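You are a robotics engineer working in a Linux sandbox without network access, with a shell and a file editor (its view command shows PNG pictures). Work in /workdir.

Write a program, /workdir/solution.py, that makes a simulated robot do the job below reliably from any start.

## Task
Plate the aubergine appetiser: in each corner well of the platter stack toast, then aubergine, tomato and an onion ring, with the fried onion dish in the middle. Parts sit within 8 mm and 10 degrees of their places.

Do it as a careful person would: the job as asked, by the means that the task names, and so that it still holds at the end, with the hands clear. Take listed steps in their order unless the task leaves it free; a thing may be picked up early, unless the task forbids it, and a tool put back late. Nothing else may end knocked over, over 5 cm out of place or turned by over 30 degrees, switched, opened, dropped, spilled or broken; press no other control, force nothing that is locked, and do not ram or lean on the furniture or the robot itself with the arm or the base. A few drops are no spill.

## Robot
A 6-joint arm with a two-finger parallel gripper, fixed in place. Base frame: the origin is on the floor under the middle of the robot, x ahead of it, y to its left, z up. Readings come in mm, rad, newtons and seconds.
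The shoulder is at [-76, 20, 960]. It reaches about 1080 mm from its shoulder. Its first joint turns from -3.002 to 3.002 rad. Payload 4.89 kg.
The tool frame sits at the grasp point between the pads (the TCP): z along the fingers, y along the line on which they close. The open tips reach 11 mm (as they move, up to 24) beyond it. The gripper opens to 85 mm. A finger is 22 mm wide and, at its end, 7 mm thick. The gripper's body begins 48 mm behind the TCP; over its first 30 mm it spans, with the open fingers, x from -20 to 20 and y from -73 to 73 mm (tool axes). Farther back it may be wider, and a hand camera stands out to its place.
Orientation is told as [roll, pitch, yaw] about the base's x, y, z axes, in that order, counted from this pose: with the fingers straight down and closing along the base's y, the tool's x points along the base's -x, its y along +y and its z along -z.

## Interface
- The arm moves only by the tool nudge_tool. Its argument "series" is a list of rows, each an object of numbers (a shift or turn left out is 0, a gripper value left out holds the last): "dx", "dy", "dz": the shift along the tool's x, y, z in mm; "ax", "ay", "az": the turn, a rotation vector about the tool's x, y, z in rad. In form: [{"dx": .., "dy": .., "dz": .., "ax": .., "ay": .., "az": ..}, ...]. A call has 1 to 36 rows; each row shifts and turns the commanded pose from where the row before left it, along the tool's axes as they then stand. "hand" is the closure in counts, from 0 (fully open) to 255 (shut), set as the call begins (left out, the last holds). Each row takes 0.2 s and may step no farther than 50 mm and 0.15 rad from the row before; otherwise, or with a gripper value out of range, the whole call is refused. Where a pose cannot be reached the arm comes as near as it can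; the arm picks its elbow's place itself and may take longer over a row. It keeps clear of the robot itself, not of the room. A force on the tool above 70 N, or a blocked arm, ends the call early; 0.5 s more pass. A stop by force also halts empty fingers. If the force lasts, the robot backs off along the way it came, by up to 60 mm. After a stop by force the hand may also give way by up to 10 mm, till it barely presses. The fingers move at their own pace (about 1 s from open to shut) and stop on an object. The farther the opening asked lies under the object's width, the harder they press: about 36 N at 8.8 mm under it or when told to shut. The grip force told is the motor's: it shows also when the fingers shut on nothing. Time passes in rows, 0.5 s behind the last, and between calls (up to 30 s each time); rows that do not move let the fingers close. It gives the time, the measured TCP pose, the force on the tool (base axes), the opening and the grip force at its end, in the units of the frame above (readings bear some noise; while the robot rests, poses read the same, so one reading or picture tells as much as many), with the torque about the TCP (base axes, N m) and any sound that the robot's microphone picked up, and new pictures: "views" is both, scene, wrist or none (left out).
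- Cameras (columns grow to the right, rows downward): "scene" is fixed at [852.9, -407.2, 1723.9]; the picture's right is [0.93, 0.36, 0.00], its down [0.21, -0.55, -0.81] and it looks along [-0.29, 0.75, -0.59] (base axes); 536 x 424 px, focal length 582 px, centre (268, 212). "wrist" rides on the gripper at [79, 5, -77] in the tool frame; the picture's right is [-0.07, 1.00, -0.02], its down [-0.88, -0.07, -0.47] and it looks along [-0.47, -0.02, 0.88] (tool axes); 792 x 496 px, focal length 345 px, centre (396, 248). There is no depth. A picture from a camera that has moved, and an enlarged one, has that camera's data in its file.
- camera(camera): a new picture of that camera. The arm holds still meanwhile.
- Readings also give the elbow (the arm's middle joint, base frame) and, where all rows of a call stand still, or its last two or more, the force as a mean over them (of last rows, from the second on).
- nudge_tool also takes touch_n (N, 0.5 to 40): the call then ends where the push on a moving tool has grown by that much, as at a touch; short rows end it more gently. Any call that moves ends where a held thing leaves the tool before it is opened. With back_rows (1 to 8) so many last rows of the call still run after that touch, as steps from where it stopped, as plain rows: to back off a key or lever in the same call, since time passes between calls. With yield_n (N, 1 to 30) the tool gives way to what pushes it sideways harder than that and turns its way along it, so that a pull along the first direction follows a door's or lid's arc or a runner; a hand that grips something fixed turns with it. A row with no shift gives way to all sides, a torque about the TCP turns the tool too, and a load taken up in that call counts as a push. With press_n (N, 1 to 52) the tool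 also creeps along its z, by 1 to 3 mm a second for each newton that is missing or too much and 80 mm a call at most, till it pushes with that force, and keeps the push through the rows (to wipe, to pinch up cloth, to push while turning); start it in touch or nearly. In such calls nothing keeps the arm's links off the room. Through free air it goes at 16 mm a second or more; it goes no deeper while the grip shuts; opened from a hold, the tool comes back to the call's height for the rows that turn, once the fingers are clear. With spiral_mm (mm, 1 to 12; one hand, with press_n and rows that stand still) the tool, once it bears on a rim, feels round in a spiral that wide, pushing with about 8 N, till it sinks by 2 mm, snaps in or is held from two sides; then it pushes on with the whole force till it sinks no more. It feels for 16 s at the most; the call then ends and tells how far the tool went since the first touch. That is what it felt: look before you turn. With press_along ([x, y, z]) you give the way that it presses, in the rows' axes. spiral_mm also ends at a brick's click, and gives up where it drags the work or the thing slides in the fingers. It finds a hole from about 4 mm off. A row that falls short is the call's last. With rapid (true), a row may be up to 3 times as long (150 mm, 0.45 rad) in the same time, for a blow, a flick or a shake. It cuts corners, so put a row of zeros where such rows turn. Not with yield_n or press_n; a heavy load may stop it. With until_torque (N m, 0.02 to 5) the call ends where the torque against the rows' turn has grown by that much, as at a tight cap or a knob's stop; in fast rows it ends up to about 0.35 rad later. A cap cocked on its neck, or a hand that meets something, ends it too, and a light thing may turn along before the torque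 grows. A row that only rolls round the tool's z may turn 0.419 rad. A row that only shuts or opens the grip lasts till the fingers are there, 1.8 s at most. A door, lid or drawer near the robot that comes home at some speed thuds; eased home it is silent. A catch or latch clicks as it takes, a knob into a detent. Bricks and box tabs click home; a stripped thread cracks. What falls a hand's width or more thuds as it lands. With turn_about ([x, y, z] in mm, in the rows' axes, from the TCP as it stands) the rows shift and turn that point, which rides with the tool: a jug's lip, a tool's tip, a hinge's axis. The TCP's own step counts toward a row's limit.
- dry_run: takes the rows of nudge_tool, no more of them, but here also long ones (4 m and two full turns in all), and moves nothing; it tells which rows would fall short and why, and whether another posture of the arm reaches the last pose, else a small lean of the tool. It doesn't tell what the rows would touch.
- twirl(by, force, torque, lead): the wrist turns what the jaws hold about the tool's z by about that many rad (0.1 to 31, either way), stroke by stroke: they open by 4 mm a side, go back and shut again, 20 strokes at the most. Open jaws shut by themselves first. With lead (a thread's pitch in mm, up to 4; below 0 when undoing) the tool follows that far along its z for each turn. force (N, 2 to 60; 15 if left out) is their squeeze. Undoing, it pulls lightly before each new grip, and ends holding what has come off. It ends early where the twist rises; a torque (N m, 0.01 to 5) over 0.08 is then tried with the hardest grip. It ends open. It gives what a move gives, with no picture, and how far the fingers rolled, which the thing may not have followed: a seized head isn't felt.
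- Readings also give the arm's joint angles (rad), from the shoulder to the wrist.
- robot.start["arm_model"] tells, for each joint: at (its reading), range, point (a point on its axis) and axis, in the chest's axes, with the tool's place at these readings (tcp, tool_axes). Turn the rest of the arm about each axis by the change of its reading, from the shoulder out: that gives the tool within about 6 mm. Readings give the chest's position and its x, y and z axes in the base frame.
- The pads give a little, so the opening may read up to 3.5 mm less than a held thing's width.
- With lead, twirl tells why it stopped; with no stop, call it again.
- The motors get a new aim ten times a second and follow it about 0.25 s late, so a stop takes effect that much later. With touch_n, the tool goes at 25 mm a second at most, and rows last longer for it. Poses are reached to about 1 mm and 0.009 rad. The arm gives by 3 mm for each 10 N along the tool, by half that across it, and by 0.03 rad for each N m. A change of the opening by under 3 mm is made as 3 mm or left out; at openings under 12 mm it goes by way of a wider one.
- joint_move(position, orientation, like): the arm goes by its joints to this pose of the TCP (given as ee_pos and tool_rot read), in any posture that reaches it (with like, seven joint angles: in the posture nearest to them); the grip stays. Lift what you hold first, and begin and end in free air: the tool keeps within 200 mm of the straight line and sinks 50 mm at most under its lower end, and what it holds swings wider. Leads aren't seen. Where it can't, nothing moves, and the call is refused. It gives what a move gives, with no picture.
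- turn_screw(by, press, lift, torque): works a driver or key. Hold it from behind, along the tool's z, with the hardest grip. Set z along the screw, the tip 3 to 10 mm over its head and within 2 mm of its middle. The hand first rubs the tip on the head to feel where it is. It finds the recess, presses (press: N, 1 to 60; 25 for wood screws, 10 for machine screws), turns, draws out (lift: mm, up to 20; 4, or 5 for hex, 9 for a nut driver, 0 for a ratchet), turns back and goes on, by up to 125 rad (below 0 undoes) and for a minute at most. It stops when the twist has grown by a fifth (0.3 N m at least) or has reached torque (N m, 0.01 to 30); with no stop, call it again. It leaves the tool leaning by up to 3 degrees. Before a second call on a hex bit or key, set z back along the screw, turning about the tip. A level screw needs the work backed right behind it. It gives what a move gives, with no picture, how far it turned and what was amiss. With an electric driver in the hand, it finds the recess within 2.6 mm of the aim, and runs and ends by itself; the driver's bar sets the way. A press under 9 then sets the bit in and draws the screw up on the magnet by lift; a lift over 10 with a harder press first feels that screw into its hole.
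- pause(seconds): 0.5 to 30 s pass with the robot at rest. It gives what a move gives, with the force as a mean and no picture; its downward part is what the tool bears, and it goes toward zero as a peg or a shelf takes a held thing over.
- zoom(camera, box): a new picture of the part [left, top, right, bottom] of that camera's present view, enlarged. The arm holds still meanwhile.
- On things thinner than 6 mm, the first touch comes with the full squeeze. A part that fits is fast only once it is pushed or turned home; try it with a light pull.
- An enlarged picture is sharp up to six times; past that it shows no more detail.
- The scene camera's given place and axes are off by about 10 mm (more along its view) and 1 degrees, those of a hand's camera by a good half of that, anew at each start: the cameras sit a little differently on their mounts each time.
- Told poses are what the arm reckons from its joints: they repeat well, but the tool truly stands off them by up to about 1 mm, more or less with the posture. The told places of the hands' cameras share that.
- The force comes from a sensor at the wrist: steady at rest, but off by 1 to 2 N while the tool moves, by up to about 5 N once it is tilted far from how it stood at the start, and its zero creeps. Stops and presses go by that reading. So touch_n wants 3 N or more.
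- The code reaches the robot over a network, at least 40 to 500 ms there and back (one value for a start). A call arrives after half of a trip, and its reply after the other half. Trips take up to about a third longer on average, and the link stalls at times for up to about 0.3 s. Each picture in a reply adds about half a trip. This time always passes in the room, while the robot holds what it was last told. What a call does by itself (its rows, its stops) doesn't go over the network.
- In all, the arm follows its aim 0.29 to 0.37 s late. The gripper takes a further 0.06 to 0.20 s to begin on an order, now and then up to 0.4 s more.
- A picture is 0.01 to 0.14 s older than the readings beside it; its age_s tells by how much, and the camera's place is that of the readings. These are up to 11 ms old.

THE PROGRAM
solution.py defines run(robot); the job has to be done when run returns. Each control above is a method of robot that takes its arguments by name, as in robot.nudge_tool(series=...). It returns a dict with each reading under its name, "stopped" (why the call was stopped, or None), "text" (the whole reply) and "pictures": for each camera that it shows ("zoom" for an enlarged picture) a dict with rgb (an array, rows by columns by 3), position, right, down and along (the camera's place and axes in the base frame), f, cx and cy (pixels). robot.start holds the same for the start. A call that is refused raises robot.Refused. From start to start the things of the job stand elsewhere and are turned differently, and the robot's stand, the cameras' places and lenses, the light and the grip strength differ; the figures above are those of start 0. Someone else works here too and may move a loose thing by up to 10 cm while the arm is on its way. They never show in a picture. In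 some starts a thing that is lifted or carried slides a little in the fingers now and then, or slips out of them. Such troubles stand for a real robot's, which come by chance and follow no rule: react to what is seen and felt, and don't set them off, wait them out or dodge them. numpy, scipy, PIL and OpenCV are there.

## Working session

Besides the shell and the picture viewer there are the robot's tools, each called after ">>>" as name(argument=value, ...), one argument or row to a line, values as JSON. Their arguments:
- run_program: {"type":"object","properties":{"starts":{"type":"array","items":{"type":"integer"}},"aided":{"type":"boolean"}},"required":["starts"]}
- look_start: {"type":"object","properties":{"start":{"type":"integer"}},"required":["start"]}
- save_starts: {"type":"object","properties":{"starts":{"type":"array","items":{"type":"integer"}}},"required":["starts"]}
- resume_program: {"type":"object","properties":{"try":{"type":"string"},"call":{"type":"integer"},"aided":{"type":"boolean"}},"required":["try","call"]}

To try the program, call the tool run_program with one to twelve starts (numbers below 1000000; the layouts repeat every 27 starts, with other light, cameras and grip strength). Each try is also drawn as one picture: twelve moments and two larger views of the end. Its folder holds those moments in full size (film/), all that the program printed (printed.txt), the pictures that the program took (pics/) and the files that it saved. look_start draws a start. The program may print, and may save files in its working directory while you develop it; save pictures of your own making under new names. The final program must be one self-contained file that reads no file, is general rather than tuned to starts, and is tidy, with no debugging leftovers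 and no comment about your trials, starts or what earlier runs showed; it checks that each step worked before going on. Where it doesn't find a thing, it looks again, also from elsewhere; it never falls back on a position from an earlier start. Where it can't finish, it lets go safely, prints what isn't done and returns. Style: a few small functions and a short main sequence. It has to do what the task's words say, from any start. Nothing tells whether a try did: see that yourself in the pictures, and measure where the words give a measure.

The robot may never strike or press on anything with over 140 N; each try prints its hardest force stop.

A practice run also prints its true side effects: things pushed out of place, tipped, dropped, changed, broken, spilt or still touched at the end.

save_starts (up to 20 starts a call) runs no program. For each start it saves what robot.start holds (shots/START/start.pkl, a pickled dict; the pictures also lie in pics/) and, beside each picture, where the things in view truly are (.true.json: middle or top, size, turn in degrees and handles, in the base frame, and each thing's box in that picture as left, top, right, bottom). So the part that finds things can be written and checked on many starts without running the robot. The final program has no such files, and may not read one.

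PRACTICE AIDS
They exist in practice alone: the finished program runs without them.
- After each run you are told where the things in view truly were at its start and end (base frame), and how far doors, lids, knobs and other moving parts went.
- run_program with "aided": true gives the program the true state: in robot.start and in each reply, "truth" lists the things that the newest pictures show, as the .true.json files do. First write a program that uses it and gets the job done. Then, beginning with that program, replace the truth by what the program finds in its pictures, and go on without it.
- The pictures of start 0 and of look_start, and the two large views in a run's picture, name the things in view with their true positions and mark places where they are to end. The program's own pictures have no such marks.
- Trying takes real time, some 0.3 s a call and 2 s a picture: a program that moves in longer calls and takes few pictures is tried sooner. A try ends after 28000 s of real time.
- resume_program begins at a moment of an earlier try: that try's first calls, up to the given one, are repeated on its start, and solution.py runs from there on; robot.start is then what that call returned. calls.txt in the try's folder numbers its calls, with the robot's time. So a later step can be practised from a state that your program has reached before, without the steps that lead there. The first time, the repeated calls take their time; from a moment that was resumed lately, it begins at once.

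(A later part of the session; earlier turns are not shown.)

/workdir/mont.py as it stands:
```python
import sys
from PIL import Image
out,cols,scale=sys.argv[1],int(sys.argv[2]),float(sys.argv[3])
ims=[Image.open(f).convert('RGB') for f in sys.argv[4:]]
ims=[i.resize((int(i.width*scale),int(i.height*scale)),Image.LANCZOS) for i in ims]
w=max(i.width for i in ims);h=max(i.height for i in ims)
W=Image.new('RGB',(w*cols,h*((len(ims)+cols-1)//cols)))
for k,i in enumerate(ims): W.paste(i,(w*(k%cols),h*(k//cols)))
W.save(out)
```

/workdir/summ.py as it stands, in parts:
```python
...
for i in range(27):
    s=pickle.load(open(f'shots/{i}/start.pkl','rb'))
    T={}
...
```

View /workdir/pics/m.png

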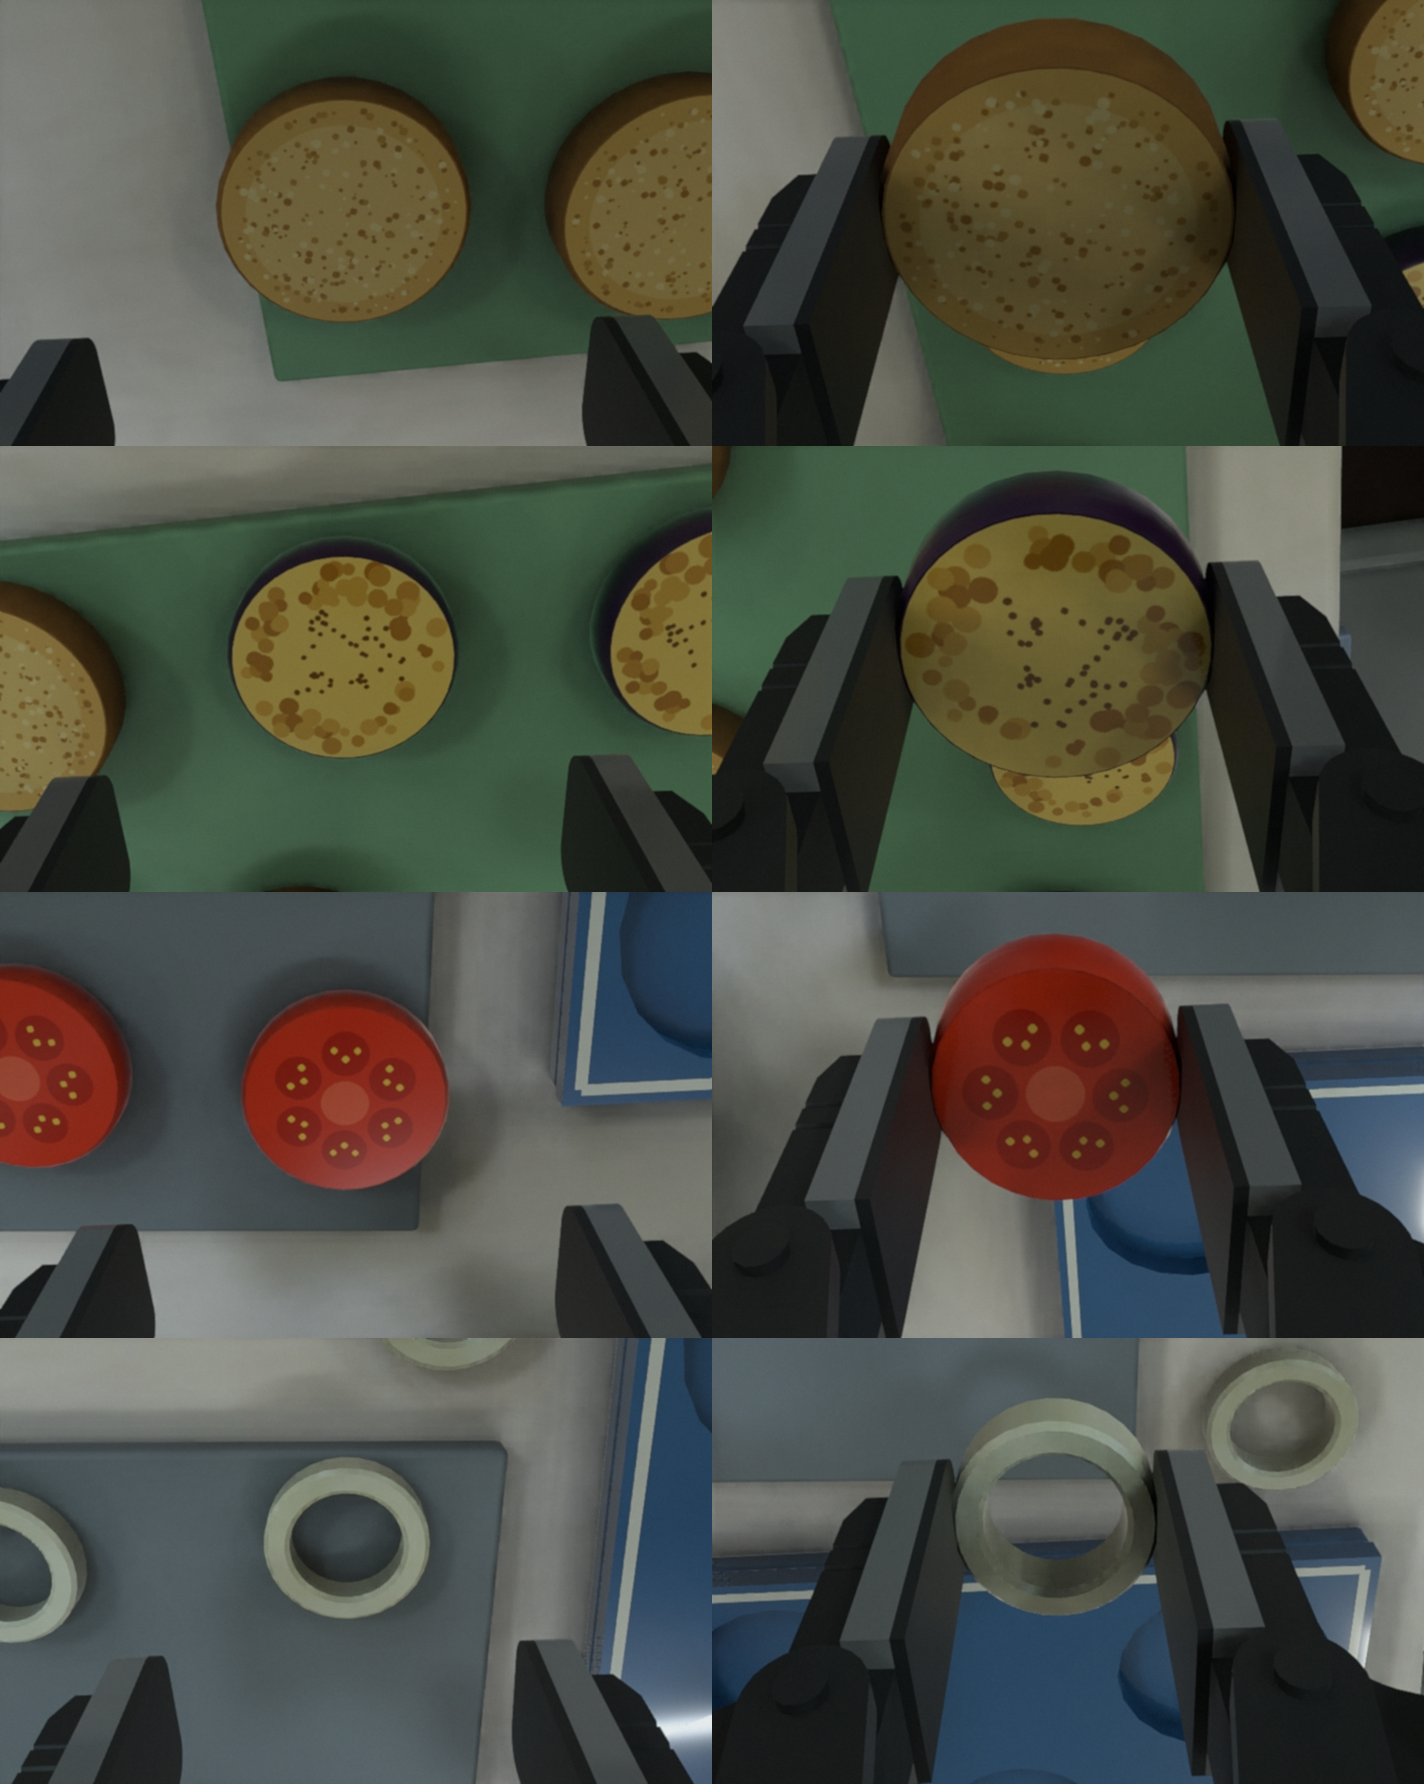

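```bash
cd /workdir; cat > solution.py <<'E'
import numpy as np, pickle
from scipy.spatial.transform import Rotation as Rot
R0=np.diag([-1.,1,-1]); Z=np.array([0,0,1.])
LOG=[]
def rv(v): return Rot.from_rotvec(v).as_matrix()
def att(yaw,lean=0): return rv(Z*yaw)@R0@rv([0,lean,0])
def stretch(p,R):
    W=p-242*R[:,2]-[60,0,960]; rho=np.sqrt(W[0]**2+W[1]**2-134**2)
    q=np.arctan2(W[1],W[0])-np.arctan2(134,rho)
    f=np.array([np.cos(q),np.sin(q),0]); e=np.cross(R[:,2],np.cross(Z,f)); e/=np.linalg.norm(e)
    return np.hypot(rho-100*e@f,W[2]-100*e[2]),q
def split(p,R):
    ax=np.cross(-Z,R[:,2]); s=np.linalg.norm(ax); v=ax/max(s,1e-9)*np.arcsin(min(s,1))
    F=rv(-v)@R@R0; yaw=np.arctan2(F[1,0],F[0,0]); q=stretch(p,R)[1]
    return v,q+(yaw-q+np.pi)%(2*np.pi)-np.pi
class Arm:
    def __init__(s,robot): s.robot=robot; s.r=robot.start
    @property
    def p(s): return np.array(s.r['ee_pos'])
    @property
    def R(s): return Rot.from_euler('xyz',s.r['tool_rot']).as_matrix()@R0
    def move(s,p,R,step=45,tag='',**kw):
        p=np.array(p,float); p0,Ra=s.p,s.R
        v0,y0=split(p0,Ra); v1,y1=split(p,R)
        n=int(max(2,np.ceil(np.linalg.norm(p-p0)/step),np.ceil(np.hypot(y1-y0,np.linalg.norm(v1-v0))/.125)))
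        rows=[];pp,RR=p0,Ra
        for t in np.arange(1,n+1)/n:
            pn=p0+(p-p0)*t; Rn=rv(v0+(v1-v0)*t)@att(y0+(y1-y0)*t)
            rows.append(dict(zip(('dx','dy','dz','ax','ay','az'),map(float,[*(RR.T@(pn-pp)),*Rot.from_matrix(RR.T@Rn).as_rotvec()]))))
            pp,RR=pn,Rn
        rows+=[{'dx':0}]*2
        while len(rows)>36: s.robot.nudge_tool(series=rows[:30]); rows=rows[30:]
        s.r=s.robot.nudge_tool(series=rows,**kw)
        e=s.p-p; er=Rot.from_matrix(R.T@s.R).as_rotvec()
        r2=s.robot.nudge_tool(series=[{'dx':0}]*2)
        s.r['note']=(tag,e.round(1),er.round(3),(np.array(r2['ee_pos'])-p).round(1),stretch(p,R))
        s.r['tag']=tag
        LOG.append(s.r)
        return s.r
CAM=np.array([79,5,-77.])
def vantage(t,R,d):
    ray=np.array([-np.sin(.3),0,np.cos(.3)])
    return t-R@(CAM+d*ray)
def run(robot):
    a=Arm(robot)
    pl=[t for t in robot.start['truth'] if 'platter' in t['name']][0]
    c=np.array(pl['centre']); c[2]=pl['foot_top_z'][1]; yaw=np.radians(pl['yaw']+90)
    n=np.array([np.cos(yaw),np.sin(yaw),0]); u=np.array([-n[1],n[0],0])
    q=stretch(c,R0)[1]
    for y,l,d in ((0,0,320),(1.4,-.35,260),(2.7,.6,230),(0,.45,230),(-1.4,.5,230),(-2.7,-.2,250),(0,-.4,260)):
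        R=att(q+y,l); p=vantage(c,R,d)
        while stretch(p,R)[0]>795: p-=5*n
        a.move(p,R,views='wrist',tag='cal')
    for s in (-420,-270,-120,120,270,420):
        t=c+u*s; R=att(yaw,-.1); p=vantage(t,R,300)
        while stretch(p,R)[0]>795: p[:2]-=5*(p[:2]-[60,0])/900
        a.move(p,R,views='wrist',tag='survey')
    a.move(c+Z*100,att(yaw),hand=225)
    for tag,t in (('top',c+u*55),('mid',c),('corner',c+(u-n)*57)):
        a.move(t+Z*31,att(yaw))
        a.r=robot.nudge_tool(series=[{'dz':.7}]*36,touch_n=3,views='wrist' if tag=='corner' else 'none'); a.r['tag']=tag; LOG.append(a.r)
        print(tag,round(a.p[2]-c[2],1),end=' ')
        a.move(t+Z*35,att(yaw))
    pickle.dump(LOG,open('log.pkl','wb'))
E
```

```text
(no output)
```

>>> run_program(
  starts=[21,23,6,2],
  aided=true,
)

```text
start 21: the program ran to its end; ended at 96 s after 43 calls; force stops 0; side effects: none; picture: runs/006_start21/film.png
truly, at the start (base frame, mm): square platter middle [503.0, 632.0, 868.0], turned -50.0 degrees; toast round middle [275.0, 1003.0, 877.0], turned 96.0 degrees; toast round middle [396.0, 788.0, 877.0], turned 21.0 degrees; toast round middle [381.0, 873.0, 877.0], turned 71.0 degrees; toast round middle [641.0, 538.0, 877.0], turned -120.0 degrees; aubergine slice middle [163.0, 887.0, 875.0], turned 88.0 degrees; aubergine slice middle [299.0, 924.0, 876.0], turned 61.0 degrees; aubergine slice middle [665.0, 399.0, 876.0], turned -107.0 degrees; aubergine slice middle [309.0, 695.0, 873.0], turned -110.0 degrees; tomato slice middle [269.0, 857.0, 875.0], turned 20.0 degrees; tomato slice middle [673.0, 457.0, 875.0], turned -151.0 degrees; tomato slice middle [271.0, 762.0, 875.0], turned -58.0 degrees; tomato slice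 middle [673.0, 264.0, 875.0], turned -59.0 degrees; onion ring middle [585.0, 510.0, 874.0], turned -98.0 degrees; onion ring middle [711.0, 220.0, 872.0], turned 138.0 degrees; onion ring middle [573.0, 399.0, 874.0], turned 77.0 degrees
truly, at the end (base frame, mm): square platter middle [503.0, 632.0, 868.0], turned -50.0 degrees; toast round middle [275.0, 1003.0, 877.0], turned 96.0 degrees; toast round middle [396.0, 788.0, 877.0], turned 21.0 degrees; toast round middle [381.0, 873.0, 877.0], turned 71.0 degrees; toast round middle [641.0, 538.0, 877.0], turned -120.0 degrees; aubergine slice middle [163.0, 887.0, 875.0], turned 88.0 degrees; aubergine slice middle [299.0, 924.0, 876.0], turned 61.0 degrees; aubergine slice middle [309.0, 695.0, 873.0], turned -110.0 degrees; tomato slice middle [269.0, 857.0, 875.0], turned 20.0 degrees; tomato slice middle [673.0, 457.0, 875.0], turned -151.0 degrees; tomato slice middle [271.0, 762.0, 875.0], turned -58.0 degrees; onion ring middle [585.0, 510.0, 874.0], turned -98.0 degrees; fried onion dish middle [731.0, 257.0, 885.0], turned 168.0 degrees; kitchen scale tare button middle [593.0, 770.0, 880.0], slid to -0.0 (shut 0.0, open 2.0); green cutting mat middle [308.0, 858.0, 866.0], turned -51.0 degrees; kitchen scale middle [606.0, 871.0, 870.0], turned -40.0 degrees
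truly, parts that move: kitchen scale tare button slides from 0 (shut) to 2 (open) mm: -0 at the start, -0 to -0 on the way, -0 at the end
top 24.0 mid 18.2 corner 18.0

start 23: the program ran to its end; ended at 90 s after 43 calls; force stops 0; side effects: none; picture: runs/006_start23/film.png
truly, at the start (base frame, mm): square platter middle [261.0, 698.0, 864.0], turned -36.0 degrees; toast round middle [-103.0, 931.0, 873.0], turned -19.0 degrees; toast round middle [16.0, 913.0, 873.0], turned 130.0 degrees; toast round middle [65.0, 867.0, 873.0], turned -22.0 degrees; toast round middle [145.0, 899.0, 873.0], turned -124.0 degrees; aubergine slice middle [-139.0, 826.0, 872.0], turned -121.0 degrees; aubergine slice middle [-31.0, 822.0, 872.0], turned 48.0 degrees; aubergine slice middle [33.0, 796.0, 872.0], turned -42.0 degrees; aubergine slice middle [103.0, 796.0, 872.0], turned -50.0 degrees; tomato slice middle [429.0, 481.0, 867.0], turned 135.0 degrees; tomato slice middle [476.0, 637.0, 871.0], turned 63.0 degrees; tomato slice middle [575.0, 552.0, 871.0], turned 156.0 degrees; tomato slice middle [606.0, 439.0, 871.0], turned 164.0 degrees; onion ring middle [371.0, 621.0, 871.0], turned 85.0 degrees; onion ring middle [463.0, 540.0, 871.0], turned 85.0 degrees; onion ring middle [506.0, 434.0, 869.0], turned -55.0 degrees
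truly, at the end (base frame, mm): square platter middle [261.0, 698.0, 864.0], turned -36.0 degrees; toast round middle [16.0, 913.0, 873.0], turned 130.0 degrees; toast round middle [65.0, 867.0, 873.0], turned -22.0 degrees; toast round middle [145.0, 899.0, 873.0], turned -124.0 degrees; aubergine slice middle [103.0, 796.0, 872.0], turned -50.0 degrees; tomato slice middle [429.0, 481.0, 867.0], turned 135.0 degrees; tomato slice middle [476.0, 637.0, 871.0], turned 63.0 degrees; tomato slice middle [575.0, 552.0, 871.0], turned 156.0 degrees; tomato slice middle [606.0, 439.0, 871.0], turned 164.0 degrees; onion ring middle [371.0, 621.0, 871.0], turned 85.0 degrees; onion ring middle [463.0, 540.0, 871.0], turned 85.0 degrees; onion ring middle [506.0, 434.0, 869.0], turned -55.0 degrees; onion ring middle [526.0, 518.0, 871.0], turned -123.0 degrees; fried onion dish middle [589.0, 380.0, 873.0], turned -62.0 degrees; green cutting mat middle [7.0, 868.0, 862.0], turned -17.0 degrees; kitchen scale middle [292.0, 985.0, 867.0], turned -33.0 degrees
top 24.9 mid 19.2 corner 19.0

start 6: the program ran to its end; ended at 103 s after 43 calls; force stops 0; side effects: none; picture: runs/006_start6/film.png
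truly, at the start (base frame, mm): square platter middle [563.0, 429.0, 874.0], turned -55.0 degrees; toast round middle [517.0, 600.0, 882.0], turned 99.0 degrees; toast round middle [340.0, 737.0, 882.0], turned -146.0 degrees; toast round middle [448.0, 673.0, 882.0], turned 34.0 degrees; toast round middle [406.0, 546.0, 882.0], turned 44.0 degrees; aubergine slice middle [252.0, 714.0, 879.0], turned -41.0 degrees; aubergine slice middle [307.0, 637.0, 881.0], turned -146.0 degrees; aubergine slice middle [391.0, 626.0, 881.0], turned 31.0 degrees; aubergine slice middle [750.0, 295.0, 881.0], turned -1.0 degrees; tomato slice middle [684.0, 310.0, 880.0], turned 48.0 degrees; tomato slice middle [357.0, 846.0, 880.0], turned 50.0 degrees; tomato slice middle [765.0, 193.0, 880.0], turned 145.0 degrees; tomato slice middle [679.0, 98.0, 880.0], turned -17.0 degrees; onion ring middle [694.0, 192.0, 880.0], turned 80.0 degrees; onion ring middle [746.0, 42.0, 880.0], turned 82.0 degrees; onion ring middle [597.0, 220.0, 877.0], turned 58.0 degrees
truly, at the end (base frame, mm): square platter middle [563.0, 429.0, 874.0], turned -55.0 degrees; toast round middle [517.0, 600.0, 882.0], turned 99.0 degrees; toast round middle [448.0, 673.0, 882.0], turned 34.0 degrees; toast round middle [406.0, 546.0, 882.0], turned 44.0 degrees; aubergine slice middle [391.0, 626.0, 881.0], turned 31.0 degrees; aubergine slice middle [750.0, 295.0, 881.0], turned -1.0 degrees; tomato slice middle [684.0, 310.0, 880.0], turned 48.0 degrees; tomato slice middle [765.0, 193.0, 880.0], turned 145.0 degrees; tomato slice middle [679.0, 98.0, 880.0], turned -17.0 degrees; onion ring middle [694.0, 192.0, 880.0], turned 80.0 degrees; onion ring middle [746.0, 42.0, 880.0], turned 82.0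 degrees; onion ring middle [597.0, 220.0, 877.0], turned 58.0 degrees; onion ring middle [721.0, 124.0, 880.0], turned 121.0 degrees; fried onion dish middle [816.0, 69.0, 892.0], turned -131.0 degrees; kitchen scale tare button middle [651.0, 581.0, 886.0], slid to -0.0 (shut 0.0, open 2.0); green cutting mat middle [388.0, 678.0, 871.0], turned -59.0 degrees
truly, parts that move: kitchen scale tare button slides from 0 (shut) to 2 (open) mm: -0 at the start, -0 to -0 on the way, -0 at the end
top 24.2 mid 18.1 corner 18.1

start 2: the program ran to its end; ended at 96 s after 43 calls; force stops 0; side effects: none; picture: runs/006_start2/film.png
truly, at the start (base frame, mm): square platter middle [484.0, 542.0, 873.0], turned -53.0 degrees; toast round middle [245.0, 932.0, 881.0], turned 34.0 degrees; toast round middle [287.0, 811.0, 882.0], turned -173.0 degrees; toast round middle [344.0, 761.0, 882.0], turned 55.0 degrees; toast round middle [381.0, 672.0, 882.0], turned -30.0 degrees; aubergine slice middle [157.0, 840.0, 881.0], turned 96.0 degrees; aubergine slice middle [595.0, 360.0, 881.0], turned 125.0 degrees; aubergine slice middle [213.0, 741.0, 881.0], turned -18.0 degrees; aubergine slice middle [312.0, 604.0, 881.0], turned 21.0 degrees; tomato slice middle [643.0, 458.0, 880.0], turned 140.0 degrees; tomato slice middle [758.0, 291.0, 880.0], turned -90.0 degrees; tomato slice middle [265.0, 676.0, 880.0], turned -14.0 degrees; tomato slice middle [692.0, 355.0, 880.0], turned -41.0 degrees; onion ring middle [527.0, 394.0, 879.0], turned 52.0 degrees; onion ring middle [573.0, 319.0, 879.0], turned -27.0 degrees; onion ring middle [611.0, 303.0, 879.0], turned -131.0 degrees
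truly, at the end (base frame, mm): square platter middle [484.0, 542.0, 873.0], turned -53.0 degrees; toast round middle [245.0, 932.0, 881.0], turned 34.0 degrees; toast round middle [287.0, 811.0, 882.0], turned -173.0 degrees; toast round middle [344.0, 761.0, 882.0], turned 55.0 degrees; toast round middle [381.0, 672.0, 882.0], turned -30.0 degrees; aubergine slice middle [595.0, 360.0, 881.0], turned 125.0 degrees; aubergine slice middle [213.0, 741.0, 881.0], turned -18.0 degrees; aubergine slice middle [312.0, 604.0, 881.0], turned 21.0 degrees; tomato slice middle [643.0, 458.0, 880.0], turned 140.0 degrees; tomato slice middle [758.0, 291.0, 880.0], turned -90.0 degrees; tomato slice middle [692.0, 355.0, 880.0], turned -41.0 degrees; onion ring middle [527.0, 394.0, 879.0], turned 52.0 degrees; onion ring middle [573.0, 319.0, 879.0], turned -27.0 degrees; onion ring middle [611.0, 303.0, 879.0], turned -131.0 degrees; onion ring middle [655.0, 232.0, 879.0], turned -5.0 degrees; fried onion dish middle [816.0, 264.0, 891.0], turned -39.0 degrees
top 23.9 mid 18.0 corner 18.1
```

```bash
cd /workdir; python3 -c "
import pickle
L=pickle.load(open('runs/006_start21/log.pkl','rb'))
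for r in L:
    if 'note' in r: print(*r['note'][:4],round(r['note'][4][0]),round(r['note'][4][1],2),r['joint angles'])
for s in (21,23,6,2):
  L=pickle.load(open(f'runs/006_start{s}/log.pkl','rb'))
  T={}
  for r in L:
    for t in r.get('truth',[]): T[t['name'],tuple(t['centre'])]=t
  for t in T.values():
    if (s==21 and t['name'][:5] not in('toast','auber','tomat','onion')) or 'dish' in t['name']: print(s,*t.values())
"; cd runs/006_start23/pics; python3 /workdir/mont.py /workdir/pics/m.png 3 0.66 *wrist*.png
```

```text
cal [-0.2 -0.4 -0.5] [ 0.003  0.004 -0.002] [-0.2 -0.4 -0.4] 750 0.78 [0.78, 0.644, 0.0, 0.81, 1.45, 1.574, -0.009]
cal [ 0.2  0.1 -0. ] [ 0.005 -0.001  0.001] [ 0.2  0.1 -0. ] 699 0.6 [0.597, 0.597, 0.0, 1.096, 1.691, 1.22, -1.587]
cal [ 0.  -0.   0.4] [0.003 0.    0.001] [ 0.1 -0.   0.4] 533 0.96 [0.96, 0.417, 0.0, 1.721, 2.648, 1.901, -2.611]
cal [ 0.  -0.2  0.3] [-0.001  0.002 -0.005] [-0.1 -0.2  0.2] 793 0.79 [0.791, 0.949, 0.0, 0.485, 0.983, 1.567, 0.0]
cal [0.5 0.4 0. ] [ 0.001 -0.003  0.003] [0.4 0.4 0. ] 732 0.54 [0.541, 0.757, 0.0, 0.915, 1.456, 1.119, 1.108]
cal [-0.3 -0.2  0.3] [-0.004  0.004 -0.002] [-0.2 -0.2  0.2] 792 0.83 [0.833, 0.895, 0.0, 0.51, 1.225, 1.649, 2.752]
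cal [-0.9  0.3  0.4] [0.002 0.004 0.005] [-0.8  0.3  0.3] 570 0.78 [0.778, 0.344, 0.0, 1.597, 2.335, 1.571, 0.0]
survey [ 1.1  0.8 -0.4] [-0.    -0.001 -0.003] [ 1.   0.9 -0.4] 710 0.2 [0.197, 0.553, 0.0, 1.037, 1.679, 1.522, -0.503]
survey [ 0.1 -0.3 -0.3] [-0.002  0.002 -0.002] [ 0.1 -0.5 -0.2] 682 0.4 [0.394, 0.468, 0.0, 1.166, 1.728, 1.539, -0.305]
survey [-0.2  0.4 -0.1] [-0.002  0.002 -0.002] [-0.2  0.4  0. ] 681 0.61 [0.611, 0.469, 0.0, 1.166, 1.733, 1.56, -0.089]
survey [ 0.9  0.5 -1. ] [ 0.005 -0.003  0.005] [ 0.9  0.5 -0.8] 738 0.95 [0.948, 0.649, 0.0, 0.887, 1.634, 1.6, 0.255]
survey [ 0.1 -0.2  0.7] [-0.003  0.002 -0.002] [ 0.2 -0.3  0.8] 791 1.13 [1.124, 0.866, 0.0, 0.501, 1.457, 1.609, 0.422]
survey [ 0.   0.3 -0.3] [ 0.003 -0.001 -0.002] [ 0.1  0.3 -0.2] 794 1.26 [1.264, 0.88, 0.0, 0.476, 1.442, 1.628, 0.562]
 [-0.1 -0.4 -0.4] [-0.005 -0.     0.   ] [ 0.  -0.4 -0.5] 708 0.78 [0.784, 0.7, 0.0, 1.047, 1.747, 1.566, 0.086]
 [ 0.5 -0.5 -0.5] [0.002 0.    0.001] [ 0.5 -0.5 -0.6] 702 0.86 [0.855, 0.785, 0.0, 1.077, 1.862, 1.573, 0.159]
 [ 0.5  0.4 -0.5] [0.002 0.    0.001] [ 0.5  0.4 -0.5] 703 0.86 [0.857, 0.785, 0.0, 1.066, 1.852, 1.573, 0.159]
 [0.1 0.2 0.6] [-0.001 -0.     0.   ] [0.  0.2 0.5] 686 0.78 [0.784, 0.745, 0.0, 1.147, 1.894, 1.569, 0.087]
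 [-0.4 -0.1 -0.2] [-0.001 -0.     0.   ] [-0.4 -0.1 -0.2] 687 0.78 [0.785, 0.742, 0.0, 1.145, 1.887, 1.569, 0.087]
 [ 0.2 -1.   0.2] [-0.001 -0.001  0.   ] [ 0.2 -0.9  0.3] 650 0.87 [0.869, 0.654, 0.0, 1.306, 1.962, 1.569, 0.171]
 [ 0.5 -0.2  0.3] [-0.001 -0.     0.   ] [ 0.5 -0.2  0.2] 651 0.87 [0.871, 0.653, 0.0, 1.299, 1.951, 1.569, 0.171]
21 square platter [503.0, 632.0, 868.0] [192.0, 192.0, 14.0] -50.0 0 [861.0, 875.0]
```

View /workdir/pics/m.png

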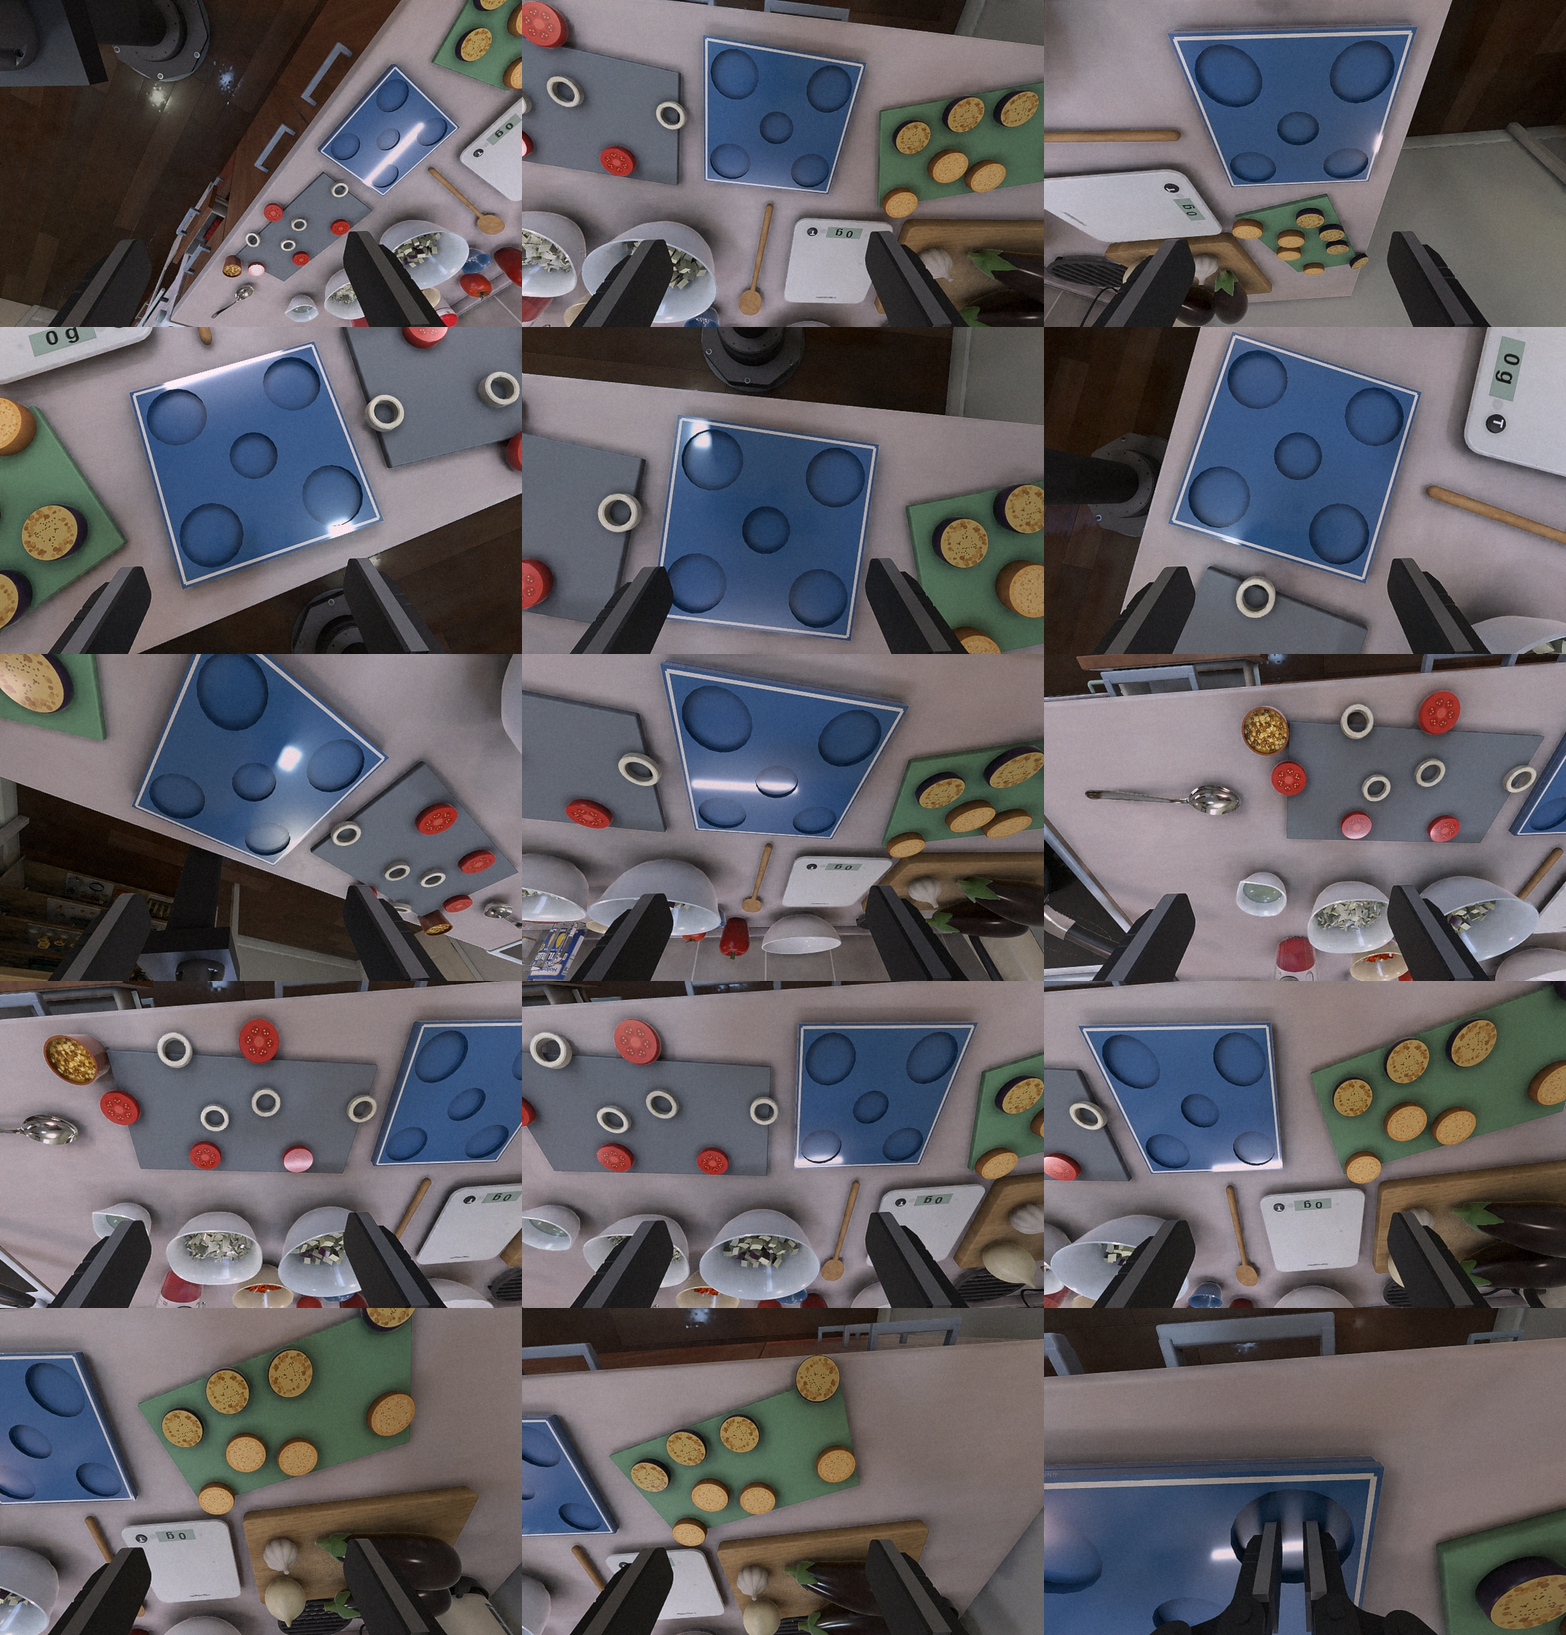

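```bash
cd /workdir; cp solution.py collect.py; mkdir -p src; cat > src/a_base.py <<'E'
import cv2
import numpy as np
from scipy import ndimage
from scipy.optimize import least_squares
from scipy.spatial.transform import Rotation

X, Y, Z = np.eye(3)

def turn(vector):
    return Rotation.from_rotvec(vector).as_matrix()

def unit(v):
    return v / np.linalg.norm(v, axis=-1, keepdims=True)

class View:
    def __init__(self, picture, mount=np.zeros(6)):
        self.picture = picture
        self.rgb = picture["rgb"]
        axes = np.column_stack([picture[k] for k in ("right", "down", "along")])
        self.eye = np.asarray(picture["position"]) + axes @ mount[:3]
        self.axes = axes @ turn(mount[3:6])
        self.f, self.centre = picture["f"], np.array([picture["cx"], picture["cy"]]) - 0.5
        self.k=0
        if len(mount)>6: self.f*=1+mount[6]; self.k=mount[7]

    def pixels(self, points):
        local = (points - self.eye) @ self.axes
        return self.centre + self.f * local[..., :2] / np.maximum(local[..., 2:], 1e-3)

    def on_plane(self, pixels, z):
        flat = (pixels - self.centre) / self.f
        flat = flat*(1+self.k*(flat**2).sum(-1,keepdims=True))
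        rays = np.concatenate([flat, np.ones_like(flat[..., :1])], -1) @ self.axes.T
        return self.eye + rays * (z - self.eye[2]) / rays[..., 2:]

    def sample(self, image, points):
        return cv2.remap(image, self.pixels(points).astype(np.float32), None, cv2.INTER_LINEAR)

def grid(centre, span, step):
    ticks = np.arange(-span, span + step / 2, step)
    return centre + ticks[None, :, None] * X + ticks[:, None, None] * Y

def blue_square(view, around, span, sides):
    step = 3.0
    rgb = cv2.GaussianBlur(view.rgb.astype(np.float32), (0, 0), 0.8)
    blue = np.clip(((rgb[..., 2] - rgb[..., 0]) / (rgb[..., 2] + rgb[..., 0] + 20) - 0.12) / 0.18, 0, 1)
    points = grid(around, span + 150, step)
    top = view.sample(blue, points)
    best = (-1.0,)
    for yaw in np.radians(np.arange(0, 90, 4)):
        reach = np.abs(grid(np.zeros(3), 180, step) @ turn(Z * yaw)).max(-1)
        for side in sides:
            inner = (reach < side / 2) & (reach > side / 2 - 25)
            outer = (reach > side / 2 + 3) & (reach < side / 2 + 20)
            score = cv2.filter2D(top, -1, inner / inner.sum() - outer / outer.sum(), borderType=cv2.BORDER_CONSTANT)
            at = np.unravel_index(score.argmax(), score.shape)
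            best = max(best, (score[at], *points[at], yaw, side))
    return best[0], np.array(best[1:])

LINE=0.477
def line_pixels(view, square, window):
    red = np.log(view.rgb[..., 0].astype(np.float32) + view.rgb[..., 1] + 20)
    across = np.arange(-window - 3, window + 3.01, 0.25)
    half = LINE * square[4]
    strip = (half + across)[None, :, None] * X + np.linspace(-0.92, 0.92, 30)[:, None, None] * half * Y
    points = np.concatenate([square[:3] + strip @ turn(Z * (square[3] + k * np.pi / 2)).T for k in range(4)])
    profile = view.sample(red, points)
    smooth = ndimage.gaussian_filter1d(profile, 2, axis=1)
    left, mid, right = smooth[:, :-22], smooth[:, 11:-11], smooth[:, 22:]
    ridge = mid - np.maximum(left, right)
    peak = ridge.argmax(1)
    near = np.abs(np.arange(mid.shape[1]) - peak[:, None]) <= 10
    weight = np.maximum(mid - (np.take_along_axis(mid - 0.6 * ridge, peak[:, None], 1)), 0) * near + 1e-9
    found = (points[:, 11:-11] * weight[..., None]).sum(1) / weight.sum(1)[:, None]
    return view.pixels(found[(ridge.max(1) > 0.12) & (profile.min(1) > 2.5)])

def line_misfit(view, pixels, square):
    local = (view.on_plane(pixels, square[2]) - square[:3]) @ turn(Z * square[3])
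    return np.abs(local).max(1) - LINE * square[4]

def fit_square(view, square, free=(0,1,3,4)):
    free=list(free)
    def full(v):
        s=square.copy(); s[free]=v; return s
    for window in (12, 5, 2):
        pixels = line_pixels(view, square, window)
        if len(pixels) < 30:
            return None
        fit = least_squares(lambda v: line_misfit(view, pixels, full(v)), square[free], loss="cauchy", f_scale=window/5,x_scale='jac')
        square = full(fit.x)
    return square, pixels[np.abs(fit.fun)<1.2]
E
cat > tcal.py <<'E'
import sys,pickle,glob,json,time
sys.path.insert(0,'src')
from a_base import *
np.set_printoptions(precision=2,suppress=True,linewidth=170)
out=[]
for i in range(27):
    s=pickle.load(open(f'shots/{i}/start.pkl','rb'))
    t=json.load(open(f'shots/{i}/pics/000_scene.true.json'))['things'][0]
    sc,q=blue_square(View(s['pictures']['scene']),np.array([400,400,870.]),600,[195])
    out.append((round(float(sc),2),int(np.linalg.norm(q[:2]-t['centre'][:2]))))
print(out)
for f in sorted(glob.glob('runs/006*/log.pkl')):
    L=pickle.load(open(f,'rb')); pics=[r['pictures']['wrist'] for r in L if r['tag']=='cal']
    t=L[0]['truth'][0]; c=np.array(t['centre']); c[2]=870
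    obs=[]
    for p in pics:
        v=View(p); sc,q=blue_square(v,c,100,[180,190,200,210]); q,px=fit_square(v,q); obs.append((p,px))
    print(f,[len(o[1]) for o in obs],t['centre'],t['foot_top_z'],t['yaw']%90,t['size'])
    for n in (6,8):
        sig=np.array([6,6,6,.012,.012,.012,.05,.05])[:n]
        def res(x): return np.concatenate([line_misfit(View(p,x[5:]),px,x[:5]) for p,px in obs]+[x[5:]/sig*.5])
        fit=least_squares(res,np.r_[q,np.zeros(n)],loss='soft_l1',f_scale=.4,x_scale='jac')
        x=fit.x; print('  ',x[:3],np.degrees(x[3]).round(1),x[4].round(1),x[5:8],np.degrees(x[8:11]),x[11:]*100,fit.fun.std().round(3), np.array([line_misfit(View(p,x[5:]),px,fit_square(View(p,x[5:]),x[:5])[0]).std() for p,px in obs]))
    g=grid(np.zeros(3),110,.25)*x[4]/196@turn(Z*x[3]).T+x[:3]
    im=np.median([View(p,x[5:]).sample(p['rgb'],g) for p in pics],0)
    cv2.imwrite(f.replace('log.pkl','plat.png'),im[...,::-1]*1.3)
E
python3 tcal.py
```

```text
[(0.55, 9), (0.81, 38), (0.79, 25), (0.54, 6), (0.42, 40), (0.69, 29), (0.83, 45), (0.49, 24), (0.46, 724), (0.41, 20), (0.48, 23), (0.58, 17), (0.39, 27), (0.83, 21), (0.86, 21), (0.46, 34), (0.77, 31), (0.57, 13), (0.56, 22), (0.74, 6), (0.46, 38), (0.51, 23), (0.43, 28), (0.65, 22), (0.89, 19), (0.82, 13), (0.4, 27)]
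runs/006_start2/log.pkl [120, 120, 106, 110, 120, 113, 120] [484.0, 542.0, 873.0] [866.0, 880.0] 37.0 [195.0, 195.0, 14.0]
   [484.02 541.31 879.95] 37.4 196.0 [-3.1   2.94  7.21] [ 0.4  -0.19  0.66] [] 0.184 [0.12 0.09 0.22 0.15 0.08 0.12 0.09]
   [484.03 541.31 879.94] 37.4 195.8 [-3.1   2.91  7.48] [ 0.39 -0.19  0.66] [0.07 0.38] 0.181 [0.12 0.09 0.22 0.14 0.08 0.13 0.09]
runs/006_start21/log.pkl [120, 113, 120, 65, 120, 106, 104] [503.0, 632.0, 868.0] [861.0, 875.0] 40.0 [192.0, 192.0, 14.0]
   [503.02 631.39 875.09] 40.1 193.7 [-6.02  0.61 -7.44] [0.44 0.29 1.14] [] 0.155 [0.08 0.21 0.16 0.08 0.05 0.12 0.06]
   [503.02 631.4  875.12] 40.1 193.8 [-6.03  0.62 -6.92] [0.44 0.29 1.15] [-0.17  0.33] 0.153 [0.08 0.22 0.16 0.08 0.06 0.13 0.06]
runs/006_start23/log.pkl [120, 117, 102, 110, 120, 103, 120] [261.0, 698.0, 864.0] [858.0, 871.0] 54.0 [189.0, 189.0, 14.0]
   [260.75 698.34 871.79] 54.4 190.7 [ 0.77 -2.35 17.45] [-0.17  0.38 -0.27] [] 0.219 [0.07 0.11 0.19 0.06 0.11 0.09 0.07]
   [260.75 698.34 871.79] 54.4 190.8 [ 0.8  -2.35 17.17] [-0.17  0.37 -0.26] [-0.07 -0.35] 0.218 [0.07 0.12 0.18 0.06 0.11 0.08 0.07]
runs/006_start6/log.pkl [120, 119, 102, 120, 118, 109, 104] [563.0, 429.0, 874.0] [867.0, 881.0] 35.0 [201.0, 201.0, 14.0]
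   [562.74 428.56 880.97] 34.6 201.8 [-0.05  0.14 12.77] [-0.1   0.25 -0.1 ] [] 0.144 [0.11 0.12 0.14 0.06 0.09 0.05 0.06]
   [562.74 428.56 880.92] 34.6 201.6 [-0.04  0.11 12.61] [-0.08  0.25 -0.09] [ 0.12 -0.27] 0.143 [0.11 0.12 0.15 0.06 0.09 0.05 0.07][ WARN:0@6.417] global loadsave.cpp:1063 imwrite_ Unsupported depth image for selected encoder is fallbacked to CV_8U.
```

View /workdir/runs/006_start21/plat.png

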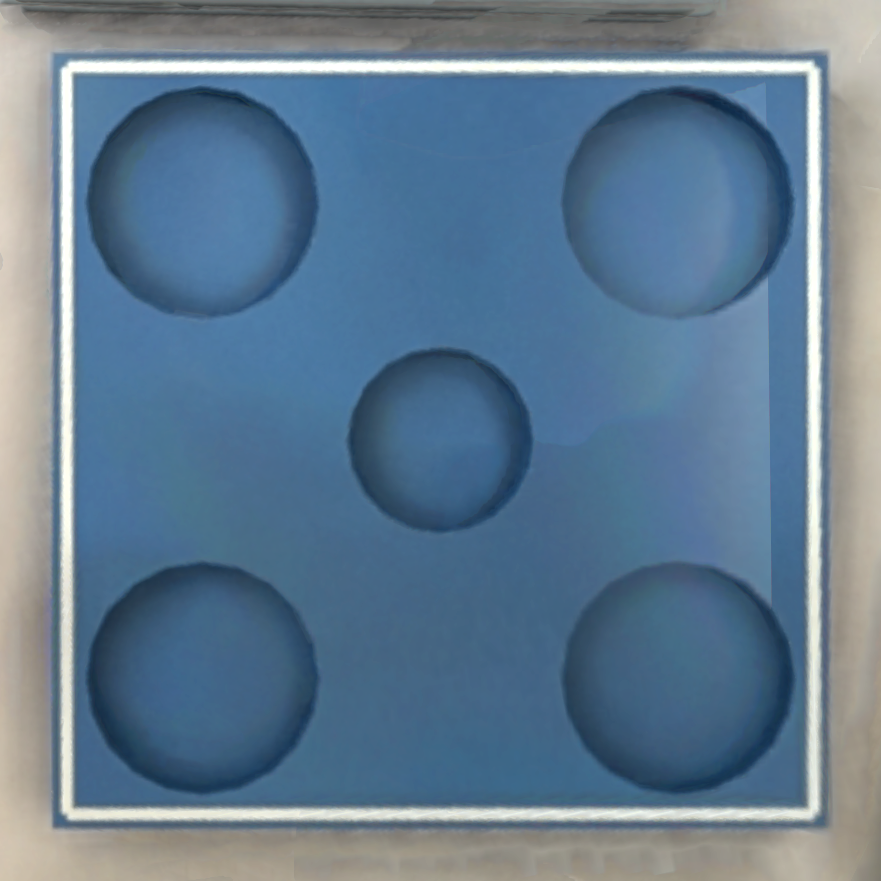

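```bash
cd /workdir; cat > tcol.py <<'E'
import sys,pickle,glob,json,time
sys.path.insert(0,'src')
from a_base import *
np.set_printoptions(precision=2,suppress=True,linewidth=170)
rows=[];dish=[]
D={21:(731,257,885),23:(589,380,873),6:(816,69,892),2:(816,264,891)}
for f in sorted(glob.glob('runs/006*/log.pkl')):
    L=pickle.load(open(f,'rb')); pics=[r['pictures']['wrist'] for r in L if r['tag']=='cal']
    T=L[0]['truth']; t=T[0]; c=np.array(t['centre']); c[2]=870
    obs=[]
    for p in pics:
        v=View(p); sc,q=blue_square(v,c,30,[t['size'][0]]); q,px=fit_square(v,q); obs.append((p,px))
    sig=np.array([6,6,10,.012,.012,.012])
    def res(x): return np.concatenate([line_misfit(View(p,x[5:]),px,x[:5]) for p,px in obs]+[x[5:]/sig*.5])
    x=least_squares(res,np.r_[q,np.zeros(6)],loss='soft_l1',f_scale=.4,x_scale='jac').x
    ch=lambda c:np.stack([np.log(c[...,0]+4.)-np.log(c[...,1]+4.),np.log(c[...,1]+4.)-np.log(c[...,2]+4.),np.log(c.mean(-1)+4)],-1)
    w=[ch(np.median(p['rgb'][px[:,1].round().astype(int),px[:,0].round().astype(int)],0)) for p,px in obs]
    print(f,'line',np.mean(w,0),np.std(w,0))
    V=[View(r['pictures']['wrist'],x[5:]) for r in L if r['tag']=='survey']
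    def col(P):
        o=[]
        for v in V:
            px=v.pixels(P)
            if (px>0).all() and (px<[792,320]).all(): o.append(ch(np.median(v.sample(v.rgb,P[None])[0],0)))
        return o
    a=np.linspace(0,6.28,30); circ=np.c_[np.cos(a),np.sin(a),0*a]
    d=np.array(D[int(f.split('start')[1].split('/')[0])])+Z*16
    for n,r in (('toast',15),('aub',15),('tomato',18),('onion',14.5)):
        o=sum([col(np.array([*t['centre'][:2],t['foot_top_z'][1]])+r*circ) for t in T if n in t['name'] and t['tilt']==0],[])
        print('  ',n,np.median(o,0),np.min(o,0),np.max(o,0))
    R=turn(Z*x[3]); print('   dish',np.median(col(d+circ*12),0),'counter',np.median(col(x[:3]+R@[120,-90,-14]+circ*5),0),'grey',np.median(col(x[:3]+R@[0,-280,-6]+circ*50),0),'green',np.median(col(x[:3]+R@[0,280,-6]+circ*50),0))
    row=[]
    for v in V[:3]:
        px=v.pixels(d-Z*10); M=np.array([[4,0,170-4*px[0]],[0,4,170-4*px[1]]]); im=cv2.warpAffine(v.rgb,M,(340,340),flags=cv2.INTER_CUBIC)
        s=x[4]*.477/94
        for P in (d+circ*23*s,d+circ*21*s-Z*32*s):
            for u in v.pixels(P)@M[:,:2]+M[:,2]: cv2.circle(im,tuple(u.round().astype(int)),1,(0,255,255),-1)
        row.append(im)
    rows.append(np.vstack(row))
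cv2.imwrite('pics/m.png',np.hstack(rows)[...,::-1])
E
python3 tcol.py
```

```text
runs/006_start2/log.pkl line [-0.07 -0.11  5.36] [0.01 0.02 0.07]
   toast [0.11 0.29 4.89] [0.09 0.25 4.74] [0.15 0.36 5.08]
   aub [0.16 0.59 4.62] [0.12 0.4  4.39] [0.23 0.68 4.89]
   tomato [ 0.98 -0.03  4.63] [ 0.3  -0.12  4.15] [1.37 0.16 5.2 ]
   onion [-0.08 -0.05  5.26] [-0.09 -0.05  5.16] [-0.06 -0.02  5.34]
   dish nan counter [-0.05 -0.15  5.09] grey [-0.14 -0.21  4.86] green [-0.3   0.21  4.56]
runs/006_start21/log.pkl line [-0.01  0.06  5.26] [0.01 0.01 0.06]
   toast [0.17 0.51 5.04] [0.13 0.46 4.79] [0.2  0.55 5.21]
   aub [0.23 0.76 4.76] [0.21 0.68 4.54] [0.28 0.77 4.93]
   tomato [1.19 0.24 4.35] [0.36 0.08 4.27] [1.4  0.41 5.23]
   onion [-0.01  0.15  5.23] [-0.04  0.13  5.14] [0.   0.2  5.32]
   dish [0.3  0.78 4.66] counter [0.02 0.04 5.01] grey [-0.03 -0.    4.67] green [-0.18  0.34  4.48]
runs/006_start23/log.pkl line [ 0.03 -0.03  5.23] [0.01 0.01 0.04]
   toast [0.21 0.42 4.91] [0.2  0.33 4.74] [0.25 0.45 5.04]
   aub [0.27 0.59 4.67] [0.22 0.44 4.56] [0.3  0.67 4.81]
   tomato [1.01 0.04 4.58] [ 0.4  -0.11  4.48] [1.18 0.12 5.08]
   onion [0.04 0.05 5.18] [0.03 0.04 5.15] [0.05 0.08 5.29]
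   dish [0.27 0.57 4.75] counter [ 0.06 -0.04  4.94] grey [-0.04 -0.09  4.65] green [-0.14  0.3   4.51]
runs/006_start6/log.pkl line [-0.12  0.02  5.1 ] [0.01 0.01 0.06]
   toast [0.04 0.4  4.75] [0.02 0.37 4.6 ] [0.06 0.43 4.84]
   aub [0.06 0.5  4.7 ] [-0.01  0.22  4.55] [0.09 0.55 4.97]
   tomato [0.9  0.08 4.32] [0.72 0.02 4.08] [1.01 0.12 4.54]
   onion [-0.11  0.1   5.  ] [-0.12  0.1   4.96] [-0.11  0.11  5.06]
   dish [0.17 0.5  4.47] counter [-0.1   0.01  4.93] grey [-0.13 -0.04  4.5 ] green [-0.35  0.27  4.4 ]
numpy/_core/fromnumeric.py:3860: RuntimeWarning: Mean of empty slice.
  return _methods._mean(a, axis=axis, dtype=dtype,
numpy/_core/_methods.py:144: RuntimeWarning: invalid value encountered in scalar divide
  ret = ret.dtype.type(ret / rcount)
```

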